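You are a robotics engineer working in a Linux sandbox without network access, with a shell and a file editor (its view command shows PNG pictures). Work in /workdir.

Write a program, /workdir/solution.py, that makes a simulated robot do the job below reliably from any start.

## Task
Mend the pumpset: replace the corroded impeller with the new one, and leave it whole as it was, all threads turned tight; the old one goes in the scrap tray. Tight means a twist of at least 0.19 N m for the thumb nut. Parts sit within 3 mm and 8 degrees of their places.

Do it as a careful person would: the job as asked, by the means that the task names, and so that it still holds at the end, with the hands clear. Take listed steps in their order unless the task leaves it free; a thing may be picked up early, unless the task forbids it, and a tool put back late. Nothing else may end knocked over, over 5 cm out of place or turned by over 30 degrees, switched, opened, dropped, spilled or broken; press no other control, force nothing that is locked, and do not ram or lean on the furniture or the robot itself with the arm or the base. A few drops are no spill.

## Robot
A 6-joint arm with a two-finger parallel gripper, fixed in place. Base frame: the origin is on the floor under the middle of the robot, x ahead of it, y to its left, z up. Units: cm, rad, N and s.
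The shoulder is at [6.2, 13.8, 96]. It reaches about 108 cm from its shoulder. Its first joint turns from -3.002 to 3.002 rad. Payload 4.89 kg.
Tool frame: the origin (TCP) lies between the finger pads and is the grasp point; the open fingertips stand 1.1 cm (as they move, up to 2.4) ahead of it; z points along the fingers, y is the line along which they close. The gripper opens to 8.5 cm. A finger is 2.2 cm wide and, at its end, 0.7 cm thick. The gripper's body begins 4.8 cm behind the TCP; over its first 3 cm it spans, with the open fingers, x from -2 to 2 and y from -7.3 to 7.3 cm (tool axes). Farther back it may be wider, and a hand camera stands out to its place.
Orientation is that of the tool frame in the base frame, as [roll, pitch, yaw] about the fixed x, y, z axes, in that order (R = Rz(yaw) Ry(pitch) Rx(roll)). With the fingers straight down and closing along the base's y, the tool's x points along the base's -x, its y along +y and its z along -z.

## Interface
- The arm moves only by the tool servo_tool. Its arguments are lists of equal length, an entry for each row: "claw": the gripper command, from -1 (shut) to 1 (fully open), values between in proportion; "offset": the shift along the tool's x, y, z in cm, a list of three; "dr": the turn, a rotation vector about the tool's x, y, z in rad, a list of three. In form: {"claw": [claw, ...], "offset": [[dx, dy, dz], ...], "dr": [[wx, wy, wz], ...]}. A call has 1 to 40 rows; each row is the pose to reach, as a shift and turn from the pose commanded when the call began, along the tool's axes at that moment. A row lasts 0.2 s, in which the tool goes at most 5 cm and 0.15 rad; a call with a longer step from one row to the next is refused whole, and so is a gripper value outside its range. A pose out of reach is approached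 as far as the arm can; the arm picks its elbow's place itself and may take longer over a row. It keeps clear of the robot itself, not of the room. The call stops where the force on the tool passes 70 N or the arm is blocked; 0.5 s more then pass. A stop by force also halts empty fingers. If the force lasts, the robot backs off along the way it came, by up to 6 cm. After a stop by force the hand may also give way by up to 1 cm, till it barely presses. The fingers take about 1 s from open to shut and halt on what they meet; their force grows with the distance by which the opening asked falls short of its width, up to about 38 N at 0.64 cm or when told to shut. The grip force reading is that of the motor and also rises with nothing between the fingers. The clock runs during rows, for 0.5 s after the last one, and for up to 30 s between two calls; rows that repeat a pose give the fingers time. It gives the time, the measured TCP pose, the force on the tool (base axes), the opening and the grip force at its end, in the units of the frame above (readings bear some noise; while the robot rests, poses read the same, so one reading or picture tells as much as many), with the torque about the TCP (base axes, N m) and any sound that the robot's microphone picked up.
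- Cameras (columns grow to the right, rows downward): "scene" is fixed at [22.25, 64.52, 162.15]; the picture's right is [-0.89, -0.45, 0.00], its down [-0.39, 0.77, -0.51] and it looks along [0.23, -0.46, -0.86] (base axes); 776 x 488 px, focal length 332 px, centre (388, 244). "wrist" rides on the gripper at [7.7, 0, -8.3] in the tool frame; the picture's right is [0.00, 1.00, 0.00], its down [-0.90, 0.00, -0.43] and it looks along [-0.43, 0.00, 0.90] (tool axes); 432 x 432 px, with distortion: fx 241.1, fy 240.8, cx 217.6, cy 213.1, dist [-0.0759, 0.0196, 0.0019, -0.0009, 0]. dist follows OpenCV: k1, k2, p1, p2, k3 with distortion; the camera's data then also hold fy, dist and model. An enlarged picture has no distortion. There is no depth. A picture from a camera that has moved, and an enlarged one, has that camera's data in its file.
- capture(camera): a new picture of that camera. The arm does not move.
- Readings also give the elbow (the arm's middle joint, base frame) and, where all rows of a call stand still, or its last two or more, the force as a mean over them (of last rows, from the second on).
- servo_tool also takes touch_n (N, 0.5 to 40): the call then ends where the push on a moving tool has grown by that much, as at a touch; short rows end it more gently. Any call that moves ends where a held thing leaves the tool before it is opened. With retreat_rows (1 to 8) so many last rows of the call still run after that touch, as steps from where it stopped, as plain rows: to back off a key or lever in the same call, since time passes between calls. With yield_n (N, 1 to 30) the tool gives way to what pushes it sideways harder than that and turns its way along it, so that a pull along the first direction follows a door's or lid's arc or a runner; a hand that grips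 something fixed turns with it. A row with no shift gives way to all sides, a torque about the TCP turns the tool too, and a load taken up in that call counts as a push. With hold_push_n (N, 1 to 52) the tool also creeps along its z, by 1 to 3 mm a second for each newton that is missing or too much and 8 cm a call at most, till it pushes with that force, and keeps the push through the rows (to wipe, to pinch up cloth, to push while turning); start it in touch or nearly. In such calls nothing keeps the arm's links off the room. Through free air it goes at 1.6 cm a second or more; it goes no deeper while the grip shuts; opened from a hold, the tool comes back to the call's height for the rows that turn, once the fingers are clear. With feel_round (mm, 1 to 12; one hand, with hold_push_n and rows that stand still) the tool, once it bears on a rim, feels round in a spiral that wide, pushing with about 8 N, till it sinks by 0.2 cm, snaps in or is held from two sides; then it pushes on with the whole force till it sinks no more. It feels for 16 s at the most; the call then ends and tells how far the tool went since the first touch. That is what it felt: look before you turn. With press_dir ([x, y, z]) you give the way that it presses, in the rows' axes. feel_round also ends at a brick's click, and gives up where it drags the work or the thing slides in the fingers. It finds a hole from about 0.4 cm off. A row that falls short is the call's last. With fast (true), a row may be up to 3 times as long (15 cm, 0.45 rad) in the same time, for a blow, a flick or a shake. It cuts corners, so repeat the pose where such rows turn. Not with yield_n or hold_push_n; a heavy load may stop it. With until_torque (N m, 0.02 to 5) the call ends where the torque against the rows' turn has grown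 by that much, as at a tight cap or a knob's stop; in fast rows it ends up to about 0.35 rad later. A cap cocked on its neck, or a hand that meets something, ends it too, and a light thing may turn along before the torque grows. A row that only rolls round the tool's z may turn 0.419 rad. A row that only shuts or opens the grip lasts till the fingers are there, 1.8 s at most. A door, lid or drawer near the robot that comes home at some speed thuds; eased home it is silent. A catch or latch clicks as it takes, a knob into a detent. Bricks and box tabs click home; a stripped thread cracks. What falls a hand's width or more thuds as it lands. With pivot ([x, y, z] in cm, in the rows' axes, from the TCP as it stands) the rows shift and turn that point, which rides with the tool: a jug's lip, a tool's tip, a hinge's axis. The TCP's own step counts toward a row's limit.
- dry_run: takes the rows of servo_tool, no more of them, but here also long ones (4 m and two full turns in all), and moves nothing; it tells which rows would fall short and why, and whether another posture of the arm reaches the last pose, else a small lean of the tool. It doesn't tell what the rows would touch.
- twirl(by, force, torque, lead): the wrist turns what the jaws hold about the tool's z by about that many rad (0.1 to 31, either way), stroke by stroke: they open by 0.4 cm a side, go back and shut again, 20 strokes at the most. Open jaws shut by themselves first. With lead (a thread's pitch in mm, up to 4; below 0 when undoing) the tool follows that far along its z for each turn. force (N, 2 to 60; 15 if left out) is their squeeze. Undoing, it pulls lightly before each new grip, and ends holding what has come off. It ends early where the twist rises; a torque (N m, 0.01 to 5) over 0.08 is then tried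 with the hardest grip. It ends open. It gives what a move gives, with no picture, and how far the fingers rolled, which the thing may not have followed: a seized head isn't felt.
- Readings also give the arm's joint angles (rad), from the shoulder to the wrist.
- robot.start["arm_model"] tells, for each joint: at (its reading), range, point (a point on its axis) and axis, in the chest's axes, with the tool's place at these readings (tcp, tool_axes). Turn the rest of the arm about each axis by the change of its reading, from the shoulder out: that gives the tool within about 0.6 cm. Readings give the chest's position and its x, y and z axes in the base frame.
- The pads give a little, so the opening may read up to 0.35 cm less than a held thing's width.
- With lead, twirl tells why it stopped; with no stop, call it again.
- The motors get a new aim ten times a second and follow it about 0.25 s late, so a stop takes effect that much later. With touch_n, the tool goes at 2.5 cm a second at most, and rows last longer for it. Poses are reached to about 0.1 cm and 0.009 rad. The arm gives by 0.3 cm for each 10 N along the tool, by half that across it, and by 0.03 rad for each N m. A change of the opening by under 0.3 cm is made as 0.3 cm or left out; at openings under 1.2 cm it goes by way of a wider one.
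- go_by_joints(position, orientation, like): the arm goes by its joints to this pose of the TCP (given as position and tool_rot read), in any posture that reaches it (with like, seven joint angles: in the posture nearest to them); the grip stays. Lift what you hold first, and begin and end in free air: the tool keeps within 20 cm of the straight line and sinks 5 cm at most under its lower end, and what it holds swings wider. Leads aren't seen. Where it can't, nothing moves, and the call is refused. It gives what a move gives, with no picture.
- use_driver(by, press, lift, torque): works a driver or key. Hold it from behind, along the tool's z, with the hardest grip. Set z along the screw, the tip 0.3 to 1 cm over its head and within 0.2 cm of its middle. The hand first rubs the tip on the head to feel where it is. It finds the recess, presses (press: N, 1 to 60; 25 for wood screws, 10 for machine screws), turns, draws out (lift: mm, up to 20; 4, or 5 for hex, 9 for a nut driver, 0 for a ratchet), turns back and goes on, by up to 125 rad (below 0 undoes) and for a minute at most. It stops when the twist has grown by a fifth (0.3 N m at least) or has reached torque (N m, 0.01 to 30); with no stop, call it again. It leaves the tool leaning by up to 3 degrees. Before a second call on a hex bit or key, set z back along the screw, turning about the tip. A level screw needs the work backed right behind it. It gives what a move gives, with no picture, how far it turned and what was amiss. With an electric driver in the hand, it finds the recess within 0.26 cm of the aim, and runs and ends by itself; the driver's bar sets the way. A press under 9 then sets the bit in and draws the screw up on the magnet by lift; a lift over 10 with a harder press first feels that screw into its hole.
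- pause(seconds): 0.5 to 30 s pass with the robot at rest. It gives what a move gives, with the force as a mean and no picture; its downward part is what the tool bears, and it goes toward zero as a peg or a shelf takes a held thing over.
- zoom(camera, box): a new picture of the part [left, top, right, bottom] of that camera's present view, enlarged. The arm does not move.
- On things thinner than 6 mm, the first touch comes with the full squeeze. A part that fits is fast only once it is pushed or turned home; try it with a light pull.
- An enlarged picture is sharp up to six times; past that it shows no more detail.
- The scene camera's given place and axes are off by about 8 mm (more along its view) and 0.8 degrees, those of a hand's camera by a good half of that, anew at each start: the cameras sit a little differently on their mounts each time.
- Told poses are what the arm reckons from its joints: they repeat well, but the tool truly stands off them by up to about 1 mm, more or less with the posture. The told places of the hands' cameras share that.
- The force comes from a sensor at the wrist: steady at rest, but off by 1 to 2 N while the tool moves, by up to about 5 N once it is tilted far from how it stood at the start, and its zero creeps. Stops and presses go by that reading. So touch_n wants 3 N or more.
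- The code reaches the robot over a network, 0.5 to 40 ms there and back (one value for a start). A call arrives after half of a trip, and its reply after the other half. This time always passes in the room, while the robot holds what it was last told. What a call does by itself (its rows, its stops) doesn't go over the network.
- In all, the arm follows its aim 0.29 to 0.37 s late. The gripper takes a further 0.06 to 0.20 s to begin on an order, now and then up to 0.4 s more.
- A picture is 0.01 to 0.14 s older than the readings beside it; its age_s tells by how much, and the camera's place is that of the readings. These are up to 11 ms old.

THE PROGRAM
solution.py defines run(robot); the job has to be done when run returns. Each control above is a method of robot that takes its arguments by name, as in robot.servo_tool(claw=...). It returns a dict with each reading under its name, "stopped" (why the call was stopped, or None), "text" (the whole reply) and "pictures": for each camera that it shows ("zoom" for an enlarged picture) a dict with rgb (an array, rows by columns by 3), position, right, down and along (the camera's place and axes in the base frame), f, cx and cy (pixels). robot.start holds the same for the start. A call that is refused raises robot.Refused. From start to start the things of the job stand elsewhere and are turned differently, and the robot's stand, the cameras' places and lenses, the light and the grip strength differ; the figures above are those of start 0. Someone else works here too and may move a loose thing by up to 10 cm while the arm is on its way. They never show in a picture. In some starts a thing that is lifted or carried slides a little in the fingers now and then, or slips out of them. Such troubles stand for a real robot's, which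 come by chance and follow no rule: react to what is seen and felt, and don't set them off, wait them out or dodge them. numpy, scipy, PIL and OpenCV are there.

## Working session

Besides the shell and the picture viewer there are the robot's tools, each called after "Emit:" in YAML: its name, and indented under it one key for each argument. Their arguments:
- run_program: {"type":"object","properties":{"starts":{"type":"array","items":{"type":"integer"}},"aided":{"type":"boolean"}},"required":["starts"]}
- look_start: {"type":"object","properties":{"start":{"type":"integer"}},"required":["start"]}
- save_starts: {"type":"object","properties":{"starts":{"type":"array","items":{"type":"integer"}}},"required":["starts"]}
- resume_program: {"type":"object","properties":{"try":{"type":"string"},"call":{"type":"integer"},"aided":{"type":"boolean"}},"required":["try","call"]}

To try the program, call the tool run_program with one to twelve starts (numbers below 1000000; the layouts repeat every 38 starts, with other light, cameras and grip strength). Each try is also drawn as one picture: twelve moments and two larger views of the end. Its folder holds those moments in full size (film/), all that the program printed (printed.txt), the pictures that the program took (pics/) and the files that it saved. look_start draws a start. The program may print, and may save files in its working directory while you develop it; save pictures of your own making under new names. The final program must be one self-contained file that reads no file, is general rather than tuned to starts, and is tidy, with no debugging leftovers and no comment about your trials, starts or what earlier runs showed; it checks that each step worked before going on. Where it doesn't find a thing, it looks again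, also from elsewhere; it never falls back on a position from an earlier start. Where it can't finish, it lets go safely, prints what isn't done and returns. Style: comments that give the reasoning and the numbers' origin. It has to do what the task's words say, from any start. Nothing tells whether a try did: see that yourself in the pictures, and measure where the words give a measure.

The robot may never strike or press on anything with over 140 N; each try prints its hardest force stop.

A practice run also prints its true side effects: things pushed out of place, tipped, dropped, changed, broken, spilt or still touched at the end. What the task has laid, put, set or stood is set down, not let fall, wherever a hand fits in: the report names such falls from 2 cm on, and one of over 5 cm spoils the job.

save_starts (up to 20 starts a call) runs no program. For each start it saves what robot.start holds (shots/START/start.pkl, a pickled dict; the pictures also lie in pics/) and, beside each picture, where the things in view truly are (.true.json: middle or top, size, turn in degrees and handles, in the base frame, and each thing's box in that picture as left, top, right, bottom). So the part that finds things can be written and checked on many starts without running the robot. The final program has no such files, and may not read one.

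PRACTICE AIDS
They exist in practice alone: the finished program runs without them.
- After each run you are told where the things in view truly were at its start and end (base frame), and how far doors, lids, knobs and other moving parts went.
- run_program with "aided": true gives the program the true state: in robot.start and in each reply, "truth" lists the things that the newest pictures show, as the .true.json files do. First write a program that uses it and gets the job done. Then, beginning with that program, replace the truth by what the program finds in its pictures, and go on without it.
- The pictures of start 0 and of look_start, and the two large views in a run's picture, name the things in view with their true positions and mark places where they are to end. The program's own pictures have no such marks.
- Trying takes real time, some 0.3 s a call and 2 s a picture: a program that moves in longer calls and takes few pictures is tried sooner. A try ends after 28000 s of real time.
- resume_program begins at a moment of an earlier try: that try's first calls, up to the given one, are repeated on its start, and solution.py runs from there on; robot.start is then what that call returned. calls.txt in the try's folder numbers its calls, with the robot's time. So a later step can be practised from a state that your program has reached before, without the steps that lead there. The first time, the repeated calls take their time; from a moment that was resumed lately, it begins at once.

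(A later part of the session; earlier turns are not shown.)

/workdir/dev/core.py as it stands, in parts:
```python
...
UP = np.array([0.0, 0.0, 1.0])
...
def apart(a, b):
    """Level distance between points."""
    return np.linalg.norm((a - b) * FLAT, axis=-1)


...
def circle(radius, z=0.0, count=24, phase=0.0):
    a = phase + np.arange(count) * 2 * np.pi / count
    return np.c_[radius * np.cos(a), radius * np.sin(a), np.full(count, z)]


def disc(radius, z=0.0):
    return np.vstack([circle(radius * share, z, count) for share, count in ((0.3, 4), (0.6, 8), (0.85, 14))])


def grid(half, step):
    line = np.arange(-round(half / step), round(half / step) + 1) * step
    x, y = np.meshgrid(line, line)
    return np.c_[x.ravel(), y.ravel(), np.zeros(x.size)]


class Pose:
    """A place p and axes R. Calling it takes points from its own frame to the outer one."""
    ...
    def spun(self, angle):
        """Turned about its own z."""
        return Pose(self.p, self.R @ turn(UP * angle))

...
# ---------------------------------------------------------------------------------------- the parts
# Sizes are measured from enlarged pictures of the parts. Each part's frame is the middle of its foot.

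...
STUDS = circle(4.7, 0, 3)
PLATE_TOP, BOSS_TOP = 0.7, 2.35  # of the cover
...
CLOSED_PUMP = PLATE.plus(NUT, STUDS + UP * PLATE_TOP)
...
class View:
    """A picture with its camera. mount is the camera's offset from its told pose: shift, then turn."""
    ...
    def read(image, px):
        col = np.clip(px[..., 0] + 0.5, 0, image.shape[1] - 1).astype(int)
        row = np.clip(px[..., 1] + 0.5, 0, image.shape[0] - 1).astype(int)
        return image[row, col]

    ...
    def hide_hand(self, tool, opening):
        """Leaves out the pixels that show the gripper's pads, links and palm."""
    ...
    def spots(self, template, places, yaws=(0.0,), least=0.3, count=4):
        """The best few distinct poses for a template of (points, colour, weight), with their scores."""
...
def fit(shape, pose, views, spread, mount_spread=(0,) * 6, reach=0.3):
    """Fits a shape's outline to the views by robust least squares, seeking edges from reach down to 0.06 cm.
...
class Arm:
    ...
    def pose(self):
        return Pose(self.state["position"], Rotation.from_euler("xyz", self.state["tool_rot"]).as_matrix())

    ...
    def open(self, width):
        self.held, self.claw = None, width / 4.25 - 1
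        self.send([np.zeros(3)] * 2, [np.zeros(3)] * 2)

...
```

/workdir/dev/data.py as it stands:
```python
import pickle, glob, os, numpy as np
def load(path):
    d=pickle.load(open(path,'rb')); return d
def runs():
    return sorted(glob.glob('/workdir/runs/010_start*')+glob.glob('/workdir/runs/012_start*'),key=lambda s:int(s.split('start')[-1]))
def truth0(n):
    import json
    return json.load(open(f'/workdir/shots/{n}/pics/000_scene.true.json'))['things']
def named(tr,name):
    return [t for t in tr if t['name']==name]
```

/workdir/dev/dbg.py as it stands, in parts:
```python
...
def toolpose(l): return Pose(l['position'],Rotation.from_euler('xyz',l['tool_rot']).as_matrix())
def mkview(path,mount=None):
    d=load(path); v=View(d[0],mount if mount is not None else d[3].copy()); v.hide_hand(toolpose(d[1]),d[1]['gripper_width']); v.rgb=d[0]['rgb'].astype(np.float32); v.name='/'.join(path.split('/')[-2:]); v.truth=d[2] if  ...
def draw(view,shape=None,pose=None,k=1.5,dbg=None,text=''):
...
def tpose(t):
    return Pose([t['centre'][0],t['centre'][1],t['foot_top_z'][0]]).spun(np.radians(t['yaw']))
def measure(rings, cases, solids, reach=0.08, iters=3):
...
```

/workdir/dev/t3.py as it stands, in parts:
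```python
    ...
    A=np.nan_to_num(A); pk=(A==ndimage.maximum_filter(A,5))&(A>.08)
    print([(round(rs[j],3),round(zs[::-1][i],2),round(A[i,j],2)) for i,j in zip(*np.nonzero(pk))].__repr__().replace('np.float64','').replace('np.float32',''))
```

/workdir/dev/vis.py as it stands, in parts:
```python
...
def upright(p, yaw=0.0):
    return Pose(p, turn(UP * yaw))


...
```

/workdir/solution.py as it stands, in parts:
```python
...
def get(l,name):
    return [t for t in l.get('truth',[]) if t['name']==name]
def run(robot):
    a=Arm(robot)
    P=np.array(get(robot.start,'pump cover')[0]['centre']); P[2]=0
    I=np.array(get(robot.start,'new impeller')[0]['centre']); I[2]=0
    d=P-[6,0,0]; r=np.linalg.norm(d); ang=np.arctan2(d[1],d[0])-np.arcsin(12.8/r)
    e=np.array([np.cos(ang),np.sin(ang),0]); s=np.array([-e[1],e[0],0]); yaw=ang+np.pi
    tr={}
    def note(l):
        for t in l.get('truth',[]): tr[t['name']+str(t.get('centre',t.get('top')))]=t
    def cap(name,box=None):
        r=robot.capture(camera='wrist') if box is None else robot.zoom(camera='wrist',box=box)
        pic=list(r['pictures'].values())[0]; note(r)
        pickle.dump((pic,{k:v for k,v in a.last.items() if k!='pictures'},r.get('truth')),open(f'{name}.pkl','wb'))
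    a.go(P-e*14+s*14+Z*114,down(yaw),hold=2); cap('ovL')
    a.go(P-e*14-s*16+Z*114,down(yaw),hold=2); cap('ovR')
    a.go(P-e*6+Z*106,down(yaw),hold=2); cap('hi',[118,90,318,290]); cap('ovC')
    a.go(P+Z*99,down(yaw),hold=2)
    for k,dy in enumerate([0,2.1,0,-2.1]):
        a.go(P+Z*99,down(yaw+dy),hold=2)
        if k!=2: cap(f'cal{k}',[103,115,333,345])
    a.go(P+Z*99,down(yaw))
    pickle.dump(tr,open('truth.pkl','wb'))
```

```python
            self.travel(self.arm.raised(self.arm.down(rough.p, roll), rough.p[2] + 10))
            views.append(self.look(rough.p, 8.5))
            seeming.append(max((fit(CLOSED_PUMP, rough.moved(s), views[-1:], [1, 1, 1, 0, 0, 0.05], reach=0.6)
                                for s in grid(1.4, 0.7)), key=lambda result: result[0])[1])
        middle = np.mean([pose.p for pose in seeming], 0)
        self.arm.shut()
        self.arm.move(self.arm.down(middle + UP * (BOSS_TOP + tip_length(0) + 2.8)))
        if not self.arm.move(self.arm.aim.moved(-UP * 5.4), step=0.15, touch=4):
            raise Mishap("the cover's boss isn't where it was seen")
        pump = Pose(middle, seeming[-1].R).at(self.arm.pose.p[2] - tip_length(0) - BOSS_TOP)
        self.arm.move(self.arm.aim.moved(UP * 2))
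        self.mount[:3] = views[-1].told.R.T @ (pump.p - seeming[-1].p)
        support, pump = fit(CLOSED_PUMP, pump, views, [0.5, 0.5, 0, 0, 0, 0.05], [0.5] * 3 + [0.01] * 3, reach=0.6)
        if support < SURE:
            raise Mishap("the pump can't be measured")
        self.pump, self.bench = pump, pump.p[2] - FLANGE
        self.cover.pose = self.cover.seat = pump
        for nut, stud in zip(self.nuts, STUDS):
            nut.pose = nut.seat = pump @ Pose(stud + UP * PLATE_TOP)

    def survey(self):
        """Maps the bare bench, and makes sure of the spare and the tray before anything is taken apart."""
        self.arm.open(8.5)
        self.overviews = []
        for view in self.look_around():
            self.overviews.append(view)
            found = [self.new.pose or self.spot(self.new, view), self.tray or self.spot_tray(view)]
            if all(found) and len(self.overviews) >= 2:
                return
        raise Mishap("the scrap tray is nowhere to be seen" if self.new.pose else "there is no new impeller to be seen")

    # ------------------------------------------------------------------ picking and placing

    def grasp(self, part, pose, roll=0.0, lean=0.0):
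        """The tool pose that holds a part at pose: along its axis, or leaning about the line of the pads."""
        tool = self.arm.down(pose(UP * part.tips), roll).moved(rotvec=tipping(UP, pose.R[:, 2]))
        # A leaning finger dips one corner, 1.1 from its middle.
        tool = Pose(tool.p + pose.R[:, 2] * 1.1 * abs(np.sin(lean)), tool.R @ turn([0, lean, 0]))
        return Pose(tool(-UP * tip_length(part.width)), tool.R)

    def plan_grasp(self, part, opening, views):
        """The roll and lean that keep the hand clearest, of known things and of all that isn't bare bench."""
        balls, ways = hand_balls(opening), []
        for lean in (0.0, -0.15, 0.15, -0.3, 0.3, -0.42, 0.42):
            for roll in np.arange(-9, 10) * 0.3:
                tool = self.grasp(part, part.pose, roll, lean)
                gap = self.clearance(tool, opening, part) if self.arm.reaches(tool) else -1
                if gap > 0:
                    ways.append((min(gap, 0.5) - 0.1 * abs(roll) - 3 * abs(lean), roll, lean, tool(balls[:, :3])))
        if not ways:
            raise Mishap(f"the {part.name} is out of the hand's reach")
        centres = np.array([way[3] for way in ways])
        room = np.max([view.room(centres, part) for view in views], 0) - balls[:, 3]
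        doubt = np.clip(1.0 - room, 0, 5).sum(1)
        best = np.argmax([way[0] for way in ways] - 0.15 * doubt)
        return ways[best][1], ways[best][2], doubt[best]

    def close_on(self, part, tool):
        """From just over the grasp, goes down to it and grips the part."""
        self.arm.settle(tool.moved(UP * 2.6))
        if self.arm.move(tool, step=0.4, touch=6):
            raise Mishap(f"the fingers met something on the way to the {part.name}")
        self.arm.shut()
        if abs(self.arm.opening - part.width) > 0.4:
            raise Mishap(f"the fingers missed the {part.name}")
        self.arm.held, part.grip = part, self.arm.pose.inv() @ part.pose

    def take(self, part):
        """Finds a part wherever it lies, grips it and lifts it clear; nothing to do if it is in hand."""
        if self.arm.held is part:
            return
        self.arm.open(8.5)
        views, opening = [self.find(part)], part.width + 2.0
        on_pump = part.pose.p[2] > self.bench + FLANGE - 2
        if on_pump:
            views, opening = [], part.width + 0.9
        roll, lean, doubt = self.plan_grasp(part, opening, views or self.overviews[:1])
        if doubt > 0.5 and not on_pump:  # something is near: see it from both sides
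            for side in (1.8, -1.8):
                self.hover(part.pose.p, 31, side)
                views.append(self.look())
            roll, lean, _ = self.plan_grasp(part, opening, views + self.overviews)
        self.arm.open(opening)
        self.travel(self.grasp(part, part.pose, roll, lean).moved(UP * 4))
        # It may have been moved meanwhile, and from here it shows best.
        pose = self.examine(part, part.pose)
        if not pose:
            raise Mishap(f"the {part.name} is no longer where it was")
        part.pose = pose
        self.close_on(part, self.grasp(part, pose, roll, lean))
        self.lift()

    def lift(self):
        """Draws the held part straight up, slowly enough for studs and for the shaft's tight fit."""
        self.arm.move(self.arm.aim.moved(UP * 2.6), step=0.25)
        self.inspect()

    def tool_for(self, part, pose):
        """The tool pose that puts the held part at pose, turning it as little as the arm allows."""
        for stand in part.stands(pose):
            tool = stand @ part.grip.inv()
            if self.arm.reaches(tool) and self.clearance(tool, part.width + 0.9, part) > -0.15:
                return tool
        raise Mishap(f"the hand can't bring the {part.name} to its place")

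    def release(self):
        part = self.arm.held
        self.arm.open(part.width + 0.9)
        self.arm.move(self.arm.aim.moved(UP * 2.6), step=1.0)

    def set_down(self, part, point):
        """Lowers the held part till it stands on the surface at point, and only then lets go."""
        tool = self.tool_for(part, Pose(point, part.pose.R).level())
        self.travel(tool.moved(UP * 3.8))  # over any loose thing, also if the part has slid
        touched = self.arm.move(tool.moved(-UP * 0.8), step=0.25, touch=4)
        self.inspect()
        if not touched or abs(part.pose.p[2] - point[2]) > 0.35:
            self.arm.move(self.arm.aim.moved(UP * 3))
            raise Mishap(f"the {part.name} didn't come down on a bare surface")
        self.release()
        part.pose = part.pose.level().at(point[2])

    def free_place(self, part):
        """A patch of bare bench, with room for the fingers, as near as may be to the pump's front."""
        front = self.pump.at(self.bench).p + self.arm.down(self.pump.p).R[:, 0] * 17
        places = front + grid(24, 1.0)
        room = np.max([view.room(places, self.new) for view in self.overviews], 0)
        for other in self.parts:
            if other is not part and other.pose is not None:
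                room = np.minimum(room, apart(places, other.pose.p) - other.radius)
        room = np.minimum(room, apart(places, self.pump.p) - 12)  # so that the gripper's body clears the pump
        good = (room > max(part.radius + 2.5, 5.0)) & (np.abs(apart(places, self.arm.shoulder) - 57) < 27)
        if not good.any():
            raise Mishap(f"there is no free place for the {part.name}")
        return places[good][apart(places[good], front).argmin()]

    def park(self, part):
        self.take(part)
        try:
            self.set_down(part, self.free_place(part))
        except Mishap:
            if self.arm.held:  # the bench isn't as it was mapped
                self.overviews = [view for _, view in zip(range(2), self.look_around())]
            raise

    def insert(self, part, catch, rest):
        """Threads the held part onto its stud or shaft.

        catch and rest are the heights over its seat at which it would ride on the tip, and at which it comes
        to rest when it is on. If it rides, it is tried again a little to each side."""
        self.travel(self.tool_for(part, part.seat).moved(UP * (catch + 1.5)))
        for nudge in [np.zeros(3), np.zeros(3), *circle(0.15, 0, 6)]:
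            self.inspect()
            tool = self.tool_for(part, part.seat.moved(nudge))
            self.arm.settle(tool.moved(UP * (catch + 0.4)))
            self.arm.move(tool.moved(UP * (rest - 0.6)), step=0.12, touch=5)
            self.inspect()
            if part.pose.p[2] < part.seat.p[2] + catch - 0.3:
                return
            self.arm.move(self.arm.aim.moved(UP * 1.0), step=0.5)
        raise Mishap(f"the {part.name} doesn't go on")

    # ------------------------------------------------------------------ the steps

    def onto_nut(self, nut, height):
        """Brings the open fingers round a nut that is height over its seat; the roll axis is the stud's."""
        tool = self.grasp(nut, nut.seat.moved(UP * height))
        self.arm.open(NUT_OPEN)
        if apart(self.arm.aim.p, tool.p) > 1:
            self.travel(tool.moved(UP * 2.6))
        self.arm.settle(tool.moved(UP * 2.6))
        if self.arm.move(tool, step=0.4, touch=6):
            raise Mishap("the fingers met something on the way to a nut")

    def check_nut(self):
        if abs(self.arm.opening - self.nuts[0].width) > 0.4:
            raise Mishap("the fingers missed a nut")

    def undo(self, nut):
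        """Unscrews a nut stroke by stroke, rising with its thread, till a light pull lifts it."""
        if self.arm.held is nut or nut.pose is not nut.seat:
            return
        self.onto_nut(nut, 0.0)
        rise = 2 * SWING * PITCH / (2 * np.pi)
        for done in range(1, 15):
            self.arm.stroke(NUT_OPEN, SWING)
            self.arm.stroke(0.0, -SWING, -rise)
            self.check_nut()
            if done * rise > THREAD:
                here = self.arm.aim
                if not self.arm.move(here.moved(UP * 1.2), step=0.15, touch=6):
                    nut.pose = nut.seat.moved(UP * (min(done * rise, THREAD + 0.1) + 1.2))
                    self.arm.held, nut.grip = nut, self.arm.pose.inv() @ nut.pose
                    self.arm.stroke(0.0, 0.0)
                    self.inspect()
                    return
                self.arm.move(here, step=0.3)
        raise Mishap("a nut doesn't come off")

    def remove_nut(self, nut):
        self.undo(nut)
        self.park(nut)

    def remove_cover(self):
        if self.cover.pose is self.cover.seat:
            tool = self.grasp(self.cover, self.cover.seat)
            self.arm.open(self.cover.width + 1.2)
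            self.travel(tool.moved(UP * 2.6))
            self.close_on(self.cover, tool)
            self.cover.pose = self.cover.pose.moved()
            self.lift()
        self.park(self.cover)

    def measure_seat(self):
        """The old impeller shows where the new one has to sit, and how the shaft's square is turned."""
        self.arm.open(self.old.width + 2.0)
        for roll in (0.0, 1.5, -1.5):
            self.travel(self.arm.down(self.pump.p + UP * 6.5, roll))
            pose = self.examine(self.old, self.pump.moved(-UP), slack=0)  # it lies 1 below the flange
            if pose and apart(pose.p, self.pump.p) < 0.25:
                self.old.pose = self.old.seat = self.new.seat = Pose(self.pump.at(pose.p[2]).p, pose.level().R)
                return
        raise Mishap("the old impeller can't be seen in the pump")

    def scrap_old(self):
        old = self.old
        if old.pose is old.seat:
            tool = self.grasp(old, old.seat)
            self.arm.open(old.width + 1.2)
            self.travel(tool.moved(UP * 2.6))
            self.close_on(old, tool)
            self.lift()
        self.take(old)
        self.find_tray()
        # The tray's floor leaves 1.9 to spare all round; half of that is spent on an easier reach.
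        self.set_down(old, self.tray.p + unit((self.arm.shoulder - self.tray.p) * FLAT))
        self.arm.open(8.5)
        if not (self.spot_tray(self.find(old)) and np.all(np.abs(self.tray.inv()(old.pose.p)) < TRAY + [-2.5, -2.5, 0.5])):
            raise Mishap("the old impeller isn't in the tray")

    def fetch(self, part):
        """Takes a part so that it hangs straight; one that needed a leaning hand is set down and taken anew."""
        self.take(part)
        if part.grip.lean > 0.07:
            self.park(part)
            self.take(part)

    def fit_new(self):
        new = self.new
        self.fetch(new)
        self.insert(new, SHAFT_TOP, 1.0)
        # The fit slides at 10 to 20 N. Should the hub slip in the pads, the fingertips push on the disc.
        self.arm.move(self.arm.aim.moved(-UP * (new.pose.p[2] - new.seat.p[2] + 1.6)), step=0.1, touch=32)
        self.release()
        if not self.is_seated(new):
            raise Mishap("the new impeller isn't home")

    def fit_cover(self):
        cover = self.cover
        self.fetch(cover)
        self.insert(cover, STUD_TOP, 0.0)
        self.arm.move(self.arm.aim.moved(-UP * (cover.pose.p[2] - cover.seat.p[2] + 0.8)), step=0.12, touch=12)
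        self.release()
        if not self.is_seated(cover):
            raise Mishap("the cover doesn't lie flat")

    def fit_nut(self, nut):
        """Sets a nut on its stud and runs it down till it is snug."""
        if nut.pose is nut.seat:
            return
        self.fetch(nut)
        self.insert(nut, STUD_TOP - PLATE_TOP, THREAD)
        self.release()
        if not self.is_seated(nut, THREAD, 0.25):
            raise Mishap("a nut doesn't sit on its stud")
        self.onto_nut(nut, THREAD)
        fall = 2 * SWING * PITCH / (2 * np.pi)
        for done in range(12):
            left = THREAD - done * fall
            self.arm.stroke(NUT_OPEN, -SWING)
            # A stop comes 0.3 s late and the twist grows by 1 N m a radian, so the last turn goes slowly.
            snug = self.arm.stroke(0.0, SWING, np.clip(left, 0, fall), 0.41 if left > 1.8 * fall else 0.14, 0.1)
            self.check_nut()
            if snug:
                break
        self.arm.open(NUT_OPEN)
        self.arm.move(self.arm.aim.moved(UP * 2.6), step=1.0)
        if not self.is_seated(nut):
            raise Mishap("a nut doesn't run down its thread")
        nut.pose = nut.seat

    def twist(self):
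        """The twist that the tool exerts, clockwise from above; the sensor tells what comes back."""
        return self.arm.state["moment"][2]

    def tighten(self, nut):
        """Turns a snug nut on in small steps till the wrist, at rest, reads the full twist."""
        self.onto_nut(nut, 0.0)
        for _ in range(4):
            self.arm.stroke(NUT_OPEN, -1.0)
            zero = self.twist()
            self.arm.shut()
            self.check_nut()
            while self.arm.posture(self.arm.aim)[1] < 2.4:
                missing = TIGHT - (self.twist() - zero)
                if missing <= 0:
                    self.arm.open(NUT_OPEN)
                    self.arm.move(self.arm.aim.moved(UP * 2.6), step=1.0)
                    return
                self.arm.move(self.arm.aim.spun(min(0.7 * missing + 0.03, 0.25)))
        raise Mishap("a nut doesn't get tight")

    def check_pump(self):
        self.arm.open(8.5)
        self.hover(self.pump.p, 28)
        support, pose = fit(CLOSED_PUMP, self.pump, [self.look(self.pump.p, 8.5)], [0.1, 0.1, 0.1, 0, 0, 0.02])
        if support < SURE or np.linalg.norm(pose.p - self.pump.p) > 0.25:
            raise Mishap("the pump doesn't look as it did")

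    # ------------------------------------------------------------------ the whole

    def steps(self):
        nuts = list(enumerate(self.nuts, 1))
        return [("find the pump", self.measure_pump),
                ("find the new impeller and the scrap tray", self.survey),
                *[(f"take off nut {k}", lambda nut=nut: self.remove_nut(nut)) for k, nut in nuts],
                ("take off the cover", self.remove_cover),
                ("measure the impeller's seat", self.measure_seat),
                ("put the old impeller in the scrap tray", self.scrap_old),
                ("press the new impeller home", self.fit_new),
                ("put the cover back", self.fit_cover),
                *[(f"run on nut {k}", lambda nut=nut: self.fit_nut(nut)) for k, nut in nuts],
                *[(f"tighten nut {k}", lambda nut=nut: self.tighten(nut)) for k, nut in nuts],
                ("check the closed pump", self.check_pump)]

    def back_off(self):
        """After a mishap: lets go of anything not known to be held, and rises."""
        if not self.arm.held and 0.5 < self.arm.opening < 4:
            self.arm.open(self.arm.opening + 0.9)
        if self.arm.aim.p[2] < self.transit:
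            self.arm.move(self.arm.aim.moved(UP * min(3, self.transit - self.arm.aim.p[2])), step=0.5, touch=30)

    def attempt(self, name, action):
        """Does a step, again after a mishap; tells whether it got done."""
        for count in range(TRIES):
            try:
                if count:
                    self.back_off()
                action()
                return True
            except (Mishap, self.robot.Refused) as trouble:
                print(f"{name}: {trouble}")
        return False

    def withdraw(self):
        """Sets down whatever is still held and takes the hand up out of the way."""
        self.back_off()
        if self.arm.held:
            self.park(self.arm.held)
        self.arm.move(self.arm.raised(self.arm.aim, self.transit + 8))


def run(robot):
    job = Job(robot)
    steps = job.steps()
    while steps and job.attempt(*steps[0]):
        steps.pop(0)
    job.attempt("withdraw", job.withdraw)
    print("Not done: " + "; ".join(name for name, _ in steps) if steps else "The pumpset is mended.")
```

```text
New file created successfully at /workdir/dev/core.py
```

```bash
cd /workdir/dev && cat > tail.py <<'EOF'


# ======================= development only =======================
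import sys as _sys, traceback as _tb, pickle as _pk, time as _time
_real_run = run
def _fmt(x):
    if isinstance(x, Pose): return 'P(%.2f %.2f %.2f y%.1f l%.1f)' % (*x.p, np.degrees(np.arctan2(x.R[1,0],x.R[0,0])), np.degrees(x.lean))
    if isinstance(x, Part): return x.name
    if isinstance(x, View): return 'view'
    if isinstance(x, np.ndarray): return str(np.round(x, 2).tolist())
    if isinstance(x, (float, np.floating)): return '%.3f' % x
    if isinstance(x, (list, tuple)): return '[' + ' '.join(_fmt(y) for y in x[:6]) + ']'
    if callable(x): return ''
    return str(x)
class _Proxy:
    def __init__(s, robot, log):
        s._r = robot; s.start = robot.start; s.Refused = robot.Refused; s.n = 0; s.log = log; s.truth = {}; s.t = 0; s.last = robot.start
    def _call(s, name, **kw):
        s.n += 1
        r = getattr(s._r, name)(**kw); s.t = r.get('t', s.t)
        if r.get('truth') is not None: s.truth = r['truth']
        if name == 'servo_tool':
            s.last = r
            ex = [x for x in r['text'].split('\n') if not x.startswith(('t:','position','tool_rot','contact_f','moment','gripper_w','grip_f','joint','elbow','chest','stopped','mean force'))]
            s.log('   #%d rows %d %s p %s F %s M %s w %s j6 %.2f %s %s' % (s.n, len(kw['claw']), {k:v for k,v in kw.items() if k not in ('claw','offset','dr')} or '', r['position'], r['contact_force'], r['moment'], r['gripper_width'], r['joint angles'][-1], (r['stopped'] or '')[:110], ex or ''))
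        else:
            s.log('   #%d %s %s' % (s.n, name, kw.get('box', '')))
            _pk.dump((list(r['pictures'].values())[0], {k: v for k, v in s.last.items() if k != 'pictures'}, r.get('truth'), s.job.mount.copy()), open('v%03d.pkl' % s.n, 'wb'))
        return r
    def servo_tool(s, **kw): return s._call('servo_tool', **kw)
    def capture(s, **kw): return s._call('capture', **kw)
    def zoom(s, **kw): return s._call('zoom', **kw)
    def pause(s, **kw): return s._call('pause', **kw)
def run(robot):
    f = open('log.txt', 'w')
    def log(m): f.write('%6.1f %s\n' % (px.t, m)); f.flush()
    px = _Proxy(robot, log)
    names = {'cover': 'pump cover'}
    def truth(part):
        ts = [t for t in px.truth if t['name'] == names.get(part.name, part.name)]
        if not ts or part.pose is None: return ''
        t = min(ts, key=lambda t: np.linalg.norm(np.array(t['centre']) - part.pose(UP * 1.2)))
        return ' | est %s true c%s y%s t%s err %s' % (_fmt(part.pose), t['centre'], t['yaw'], t['tilt'], _fmt(part.pose(UP * 1.2) - t['centre']))
    def wrapm(cls, name):
        fn = getattr(cls, name)
        def w(self, *a, **k):
            px.job = self
            held = self.arm.held
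            log('> %s %s' % (name, _fmt(a)))
            try: r = fn(self, *a, **k)
            except Exception as e:
                log('! %s %r' % (name, e))
                if name in STEPS: log('   TRUTH ' + str([(t['name'], t.get('centre'), t.get('tilt')) for t in px.truth]))
                raise
            part = next((x for x in a if isinstance(x, Part)), held)
            log('< %s %s%s%s' % (name, _fmt(r) if r is not None else '', truth(part) if part else '', ' grip ' + _fmt(part.grip) if name == 'inspect' else ''))
            if name == 'measure_pump': log('   pump %s mount %s' % (_fmt(self.pump), np.round(self.mount, 4)) + truth(self.cover))
            return r
        setattr(cls, name, w)
    STEPS = 'measure_pump survey remove_nut remove_cover measure_seat scrap_old fit_new fit_cover fit_nut tighten check_pump withdraw'.split()
    for n in STEPS + 'find_pump examine spot find spot_tray inspect is_seated plan_grasp close_on take set_down free_place park insert undo back_off'.split():
        if hasattr(Job, n): wrapm(Job, n)
    g = globals(); bf = g['best_fit']
    def best_fit_logged(*a, **k):
        r = bf(*a, **k); log('     fit %s' % _fmt(r)); return r
    g['best_fit'] = best_fit_logged
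    try: _real_run(px)
    except Exception:
        log(_tb.format_exc()); print(_tb.format_exc()[-600:])
    finally: f.close()
EOF
cat > build.sh <<'EOF'
#!/bin/sh
# build.sh debug | clean
cd /workdir
if [ "$1" = clean ]; then cp dev/core.py solution.py; else cat dev/core.py dev/tail.py > solution.py; fi
python3 -c "import ast;ast.parse(open('/workdir/solution.py').read())" && wc -l solution.py
EOF
chmod +x build.sh
sed -i 's/^from vis import \*/from core import */' dbg.py
python3 - <<'EOF'
s=open('/workdir/dev/dbg.py').read()
s=s.replace("d=load(path); v=View(d[0],toolpose(d[1]),d[1]['gripper_width'],mount);","d=load(path); v=View(d[0],mount if mount is not None else d[3].copy()); v.hide_hand(toolpose(d[1]),d[1]['gripper_width']); v.rgb=d[0]['rgb'].astype(np.float32);").replace('def mkview(path,mount):','def mkview(path,mount=None):')
s=s.replace("return upright([t['centre'][0],t['centre'][1],t['foot_top_z'][0]],np.radians(t['yaw']))","return Pose([t['centre'][0],t['centre'][1],t['foot_top_z'][0]]).spun(np.radians(t['yaw']))")
open('/workdir/dev/dbg.py','w').write(s)
EOF
cat > t7.py <<'EOF'
from dbg import *
import time
class R:
    Refused=RuntimeError
# scene vote on all layouts
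plate = [(disc(5.8, PLATE_TOP), "blue", 1.0), (circle(8.0, PLATE_TOP), "blue", -0.7)]
whole = plate + [(np.vstack([disc(1.1, 2.6) + stud for stud in STUDS]), "black", 1.0)]
places=np.array([6,0,90.2])+grid(100,1.0); places=places[np.abs(apart(places,np.array([6,0,0]))-65)<35]
for n in range(38):
    s=load(f'/workdir/shots/{n}/start.pkl'); P=tpose(named(truth0(n),'pump cover')[0])
    sp=View(s['pictures']['scene'],np.zeros(6)).spots(plate,places,least=.2,count=3)
    print(n,[(round(a,2),round(float(apart(p.p,P.p)),1)) for a,p in sp].__repr__().replace('np.float64',''))
for r in runs():
    n=int(r.split('start')[-1]); P=tpose(named(truth0(n),'pump cover')[0]); out=[]
    if not os.path.exists(r+'/ovC.pkl'): continue
    v=mkview(r+'/ovC.pkl',np.zeros(6)); t=time.time()
    sp=v.spots(plate,places,least=.2,count=2); out.append([(round(float(a),2),round(float(apart(p.p,P.p)),1)) for a,p in sp])
    a,p=v.spots(whole,sp[0][1].p+grid(3.5,.25),np.arange(0,2.09,.07),0.1,1)[0]
    q,p2=fit(CLOSED_PUMP,p,[mkview(r+'/hi.pkl',np.zeros(6))],[1,1,1.5,0,0,.1],reach=.7)
    print(n,out,round(a,2),p.p-P.p,round(q,2),p2.p-P.p,round(time.time()-t,1))
EOF
python3 t7.py
```

```text
0 [((0.8), 1.8), ((0.22), 26.7)]
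1 [((0.66), 1.3), ((0.6), 7.5), ((0.5), 15.1)]
2 [((0.75), 1.7), ((0.35), 6.9), ((0.32), 28.4)]
3 [((0.8), 0.3), ((0.34), 37.1), ((0.32), 6.8)]
4 [((0.81), 0.8), ((0.28), 29.0), ((0.24), 8.5)]
5 [((0.82), 2.2), ((0.22), 38.3)]
6 [((0.83), 1.3), ((0.45), 126.5), ((0.37), 134.9)]
7 [((0.81), 0.6), ((0.34), 7.6), ((0.26), 33.5)]
8 [((0.7), 1.3), ((0.33), 9.2), ((0.29), 20.8)]
9 [((0.78), 1.3), ((0.29), 37.0), ((0.27), 6.8)]
10 [((0.82), 1.6), ((0.41), 28.1), ((0.21), 9.0)]
11 [((0.81), 0.1), ((0.32), 28.4), ((0.21), 7.7)]
12 [((0.78), 1.1), ((0.49), 7.9), ((0.37), 34.3)]
13 [((0.83), 1.5), ((0.25), 6.6)]
14 [((0.81), 1.0), ((0.5), 71.0), ((0.39), 78.6)]
15 [((0.72), 1.1), ((0.63), 8.7), ((0.4), 17.7)]
16 [((0.45), 2.9)]
17 [((0.8), 0.7), ((0.33), 28.7), ((0.32), 7.5)]
18 [((0.74), 1.0)]
19 [((0.74), 2.5), ((0.58), 10.6), ((0.46), 54.8)]
20 [((0.71), 4.3), ((0.56), 12.3), ((0.35), 82.0)]
21 [((0.22), 1.7)]
22 [((0.67), 2.5), ((0.58), 12.0), ((0.2), 21.5)]
23 [((0.76), 1.5), ((0.47), 6.6), ((0.24), 31.6)]
24 [((0.75), 2.5), ((0.59), 8.0), ((0.42), 37.1)]
25 [((0.39), 2.5)]
26 [((0.75), 0.5)]
27 [((0.78), 1.6), ((0.35), 36.0), ((0.25), 29.0)]
28 [((0.81), 0.6), ((0.21), 7.6)]
29 [((0.74), 3.2), ((0.5), 5.8), ((0.32), 30.3)]
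30 [((0.78), 1.3), ((0.41), 25.2), ((0.36), 6.1)]
31 [((0.81), 0.8), ((0.24), 32.7)]
32 [((0.83), 1.3), ((0.25), 26.9), ((0.22), 7.9)]
33 [((0.79), 2.6), ((0.6), 5.5), ((0.49), 40.5)]
34 [((0.77), 2.2), ((0.26), 6.1)]
35 [((0.56), 2.6)]
36 [((0.78), 1.5), ((0.28), 6.0), ((0.24), 31.1)]
37 [((0.76), 1.5), ((0.64), 7.7), ((0.5), 41.3)]
12 [[(0.88, 0.6)]] 1.88 [ 0.775 -0.125  0.   ] 0.89 [ 1.017 -0.047 -0.39 ] 0.4
13 [[(0.87, 0.7)]] 1.87 [0.15 0.1  0.  ] 0.77 [ 0.342  0.212 -0.578] 0.3
14 [[(0.86, 0.1)]] 1.88 [0.275 0.375 0.   ] 0.94 [ 0.277  0.285 -0.124] 0.3
15 [[(0.89, 0.8)]] 1.84 [-0.4  0.2  0. ] 0.93 [-0.404  0.162  0.276] 0.3
16 [[(0.82, 0.8)]] 1.84 [-0.225 -0.25   0.   ] 0.9 [-0.026 -0.062 -0.571] 0.3
18 [[(0.88, 0.8)]] 1.84 [-0.333 -0.017  0.   ] 0.91 [-0.017  0.383 -0.565] 0.3
19 [[(0.9, 0.5), (0.2, 7.2)]] 1.88 [ 0.25  -0.688  0.   ] 0.81 [-0.118 -0.638  0.494] 0.3
20 [[(0.84, 1.3)]] 1.83 [ 0.65  -0.337  0.   ] 0.77 [ 0.702 -0.3   -0.131] 0.3
22 [[(0.85, 0.7)]] 1.82 [ 0.042 -0.167  0.   ] 0.92 [-0.459 -0.249  0.967] 0.3
24 [[(0.84, 0.5)]] 1.83 [ 0.025 -0.375  0.   ] 0.95 [ 0.274 -0.156 -0.447] 0.3
25 [[(0.86, 0.2)]] 1.88 [0.167 0.083 0.   ] 0.92 [0.205 0.266 0.381] 0.3
29 [[(0.83, 0.9)]] 1.75 [ 0.025 -0.525  0.   ] 0.86 [ 0.759 -0.178 -1.277] 0.3
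```

```bash
cd /workdir/dev && ./build.sh debug
```

```text
1118 solution.py
```

Emit:
run_program:
  starts: [0,11]
  aided: true

```text
start 0: the program ran to its end; ended at 932 s after 430 calls; force stops 0; side effects: none; picture: runs/013_start0/film.png
truly, at the start (base frame, cm): new impeller middle [59.9, 38.3, 75.2], turned 145.0 degrees; pump cover middle [66.1, 59.1, 91.4], turned -45.0 degrees; thumb nut middle [62.8, 55.7, 92.1], turned -45.0 degrees; thumb nut middle [70.6, 57.9, 92.1], turned -45.0 degrees; thumb nut middle [64.9, 63.6, 92.1], turned -45.0 degrees; scrap tray top [47.3, 78.5, 74.4], turned -45.0 degrees
truly, at the end (base frame, cm): pump cover middle [66.1, 59.0, 91.4], turned -45.0 degrees; thumb nut middle [62.8, 55.7, 92.1], turned 69.0 degrees; thumb nut middle [70.6, 57.9, 92.1], turned 70.0 degrees; thumb nut middle [64.9, 63.6, 92.1], turned 78.0 degrees; corroded impeller middle [47.2, 77.9, 75.6], turned -45.0 degrees; scrap tray top [47.3, 78.5, 74.4], turned -45.0 degrees; leaflet middle [98.2, 61.6, 87.3], turned -41.0 degrees; scrap tray middle [47.3, 78.5, 75.2], turned -45.0 degrees
The pumpset is mended.

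start 11: the program ran to its end; ended at 980 s after 451 calls; force stops 0; side effects: none; picture: runs/013_start11/film.png
truly, at the start (base frame, cm): new impeller middle [53.9, 35.0, 75.2], turned -27.0 degrees; pump cover middle [59.0, 59.1, 91.4], turned -45.0 degrees; thumb nut middle [55.7, 55.7, 92.1], turned -45.0 degrees; thumb nut middle [63.6, 57.9, 92.1], turned -45.0 degrees; thumb nut middle [57.8, 63.6, 92.1], turned -45.0 degrees; scrap tray top [40.3, 78.5, 74.4], turned -45.0 degrees
truly, at the end (base frame, cm): pump cover middle [59.1, 59.0, 91.4], turned -45.0 degrees; thumb nut middle [55.7, 55.7, 92.1], turned 68.0 degrees; thumb nut middle [63.6, 57.9, 92.1], turned 74.0 degrees; thumb nut middle [57.8, 63.6, 92.1], turned 91.0 degrees; corroded impeller middle [39.9, 77.6, 75.6], turned -41.0 degrees; scrap tray top [40.3, 78.5, 74.4], turned -45.0 degrees; scrap tray middle [40.3, 78.5, 75.2], turned -45.0 degrees; leaflet middle [93.7, 64.8, 87.3], turned -54.0 degrees
press the new impeller home: the new impeller slipped out of the fingers
The pumpset is mended.
```

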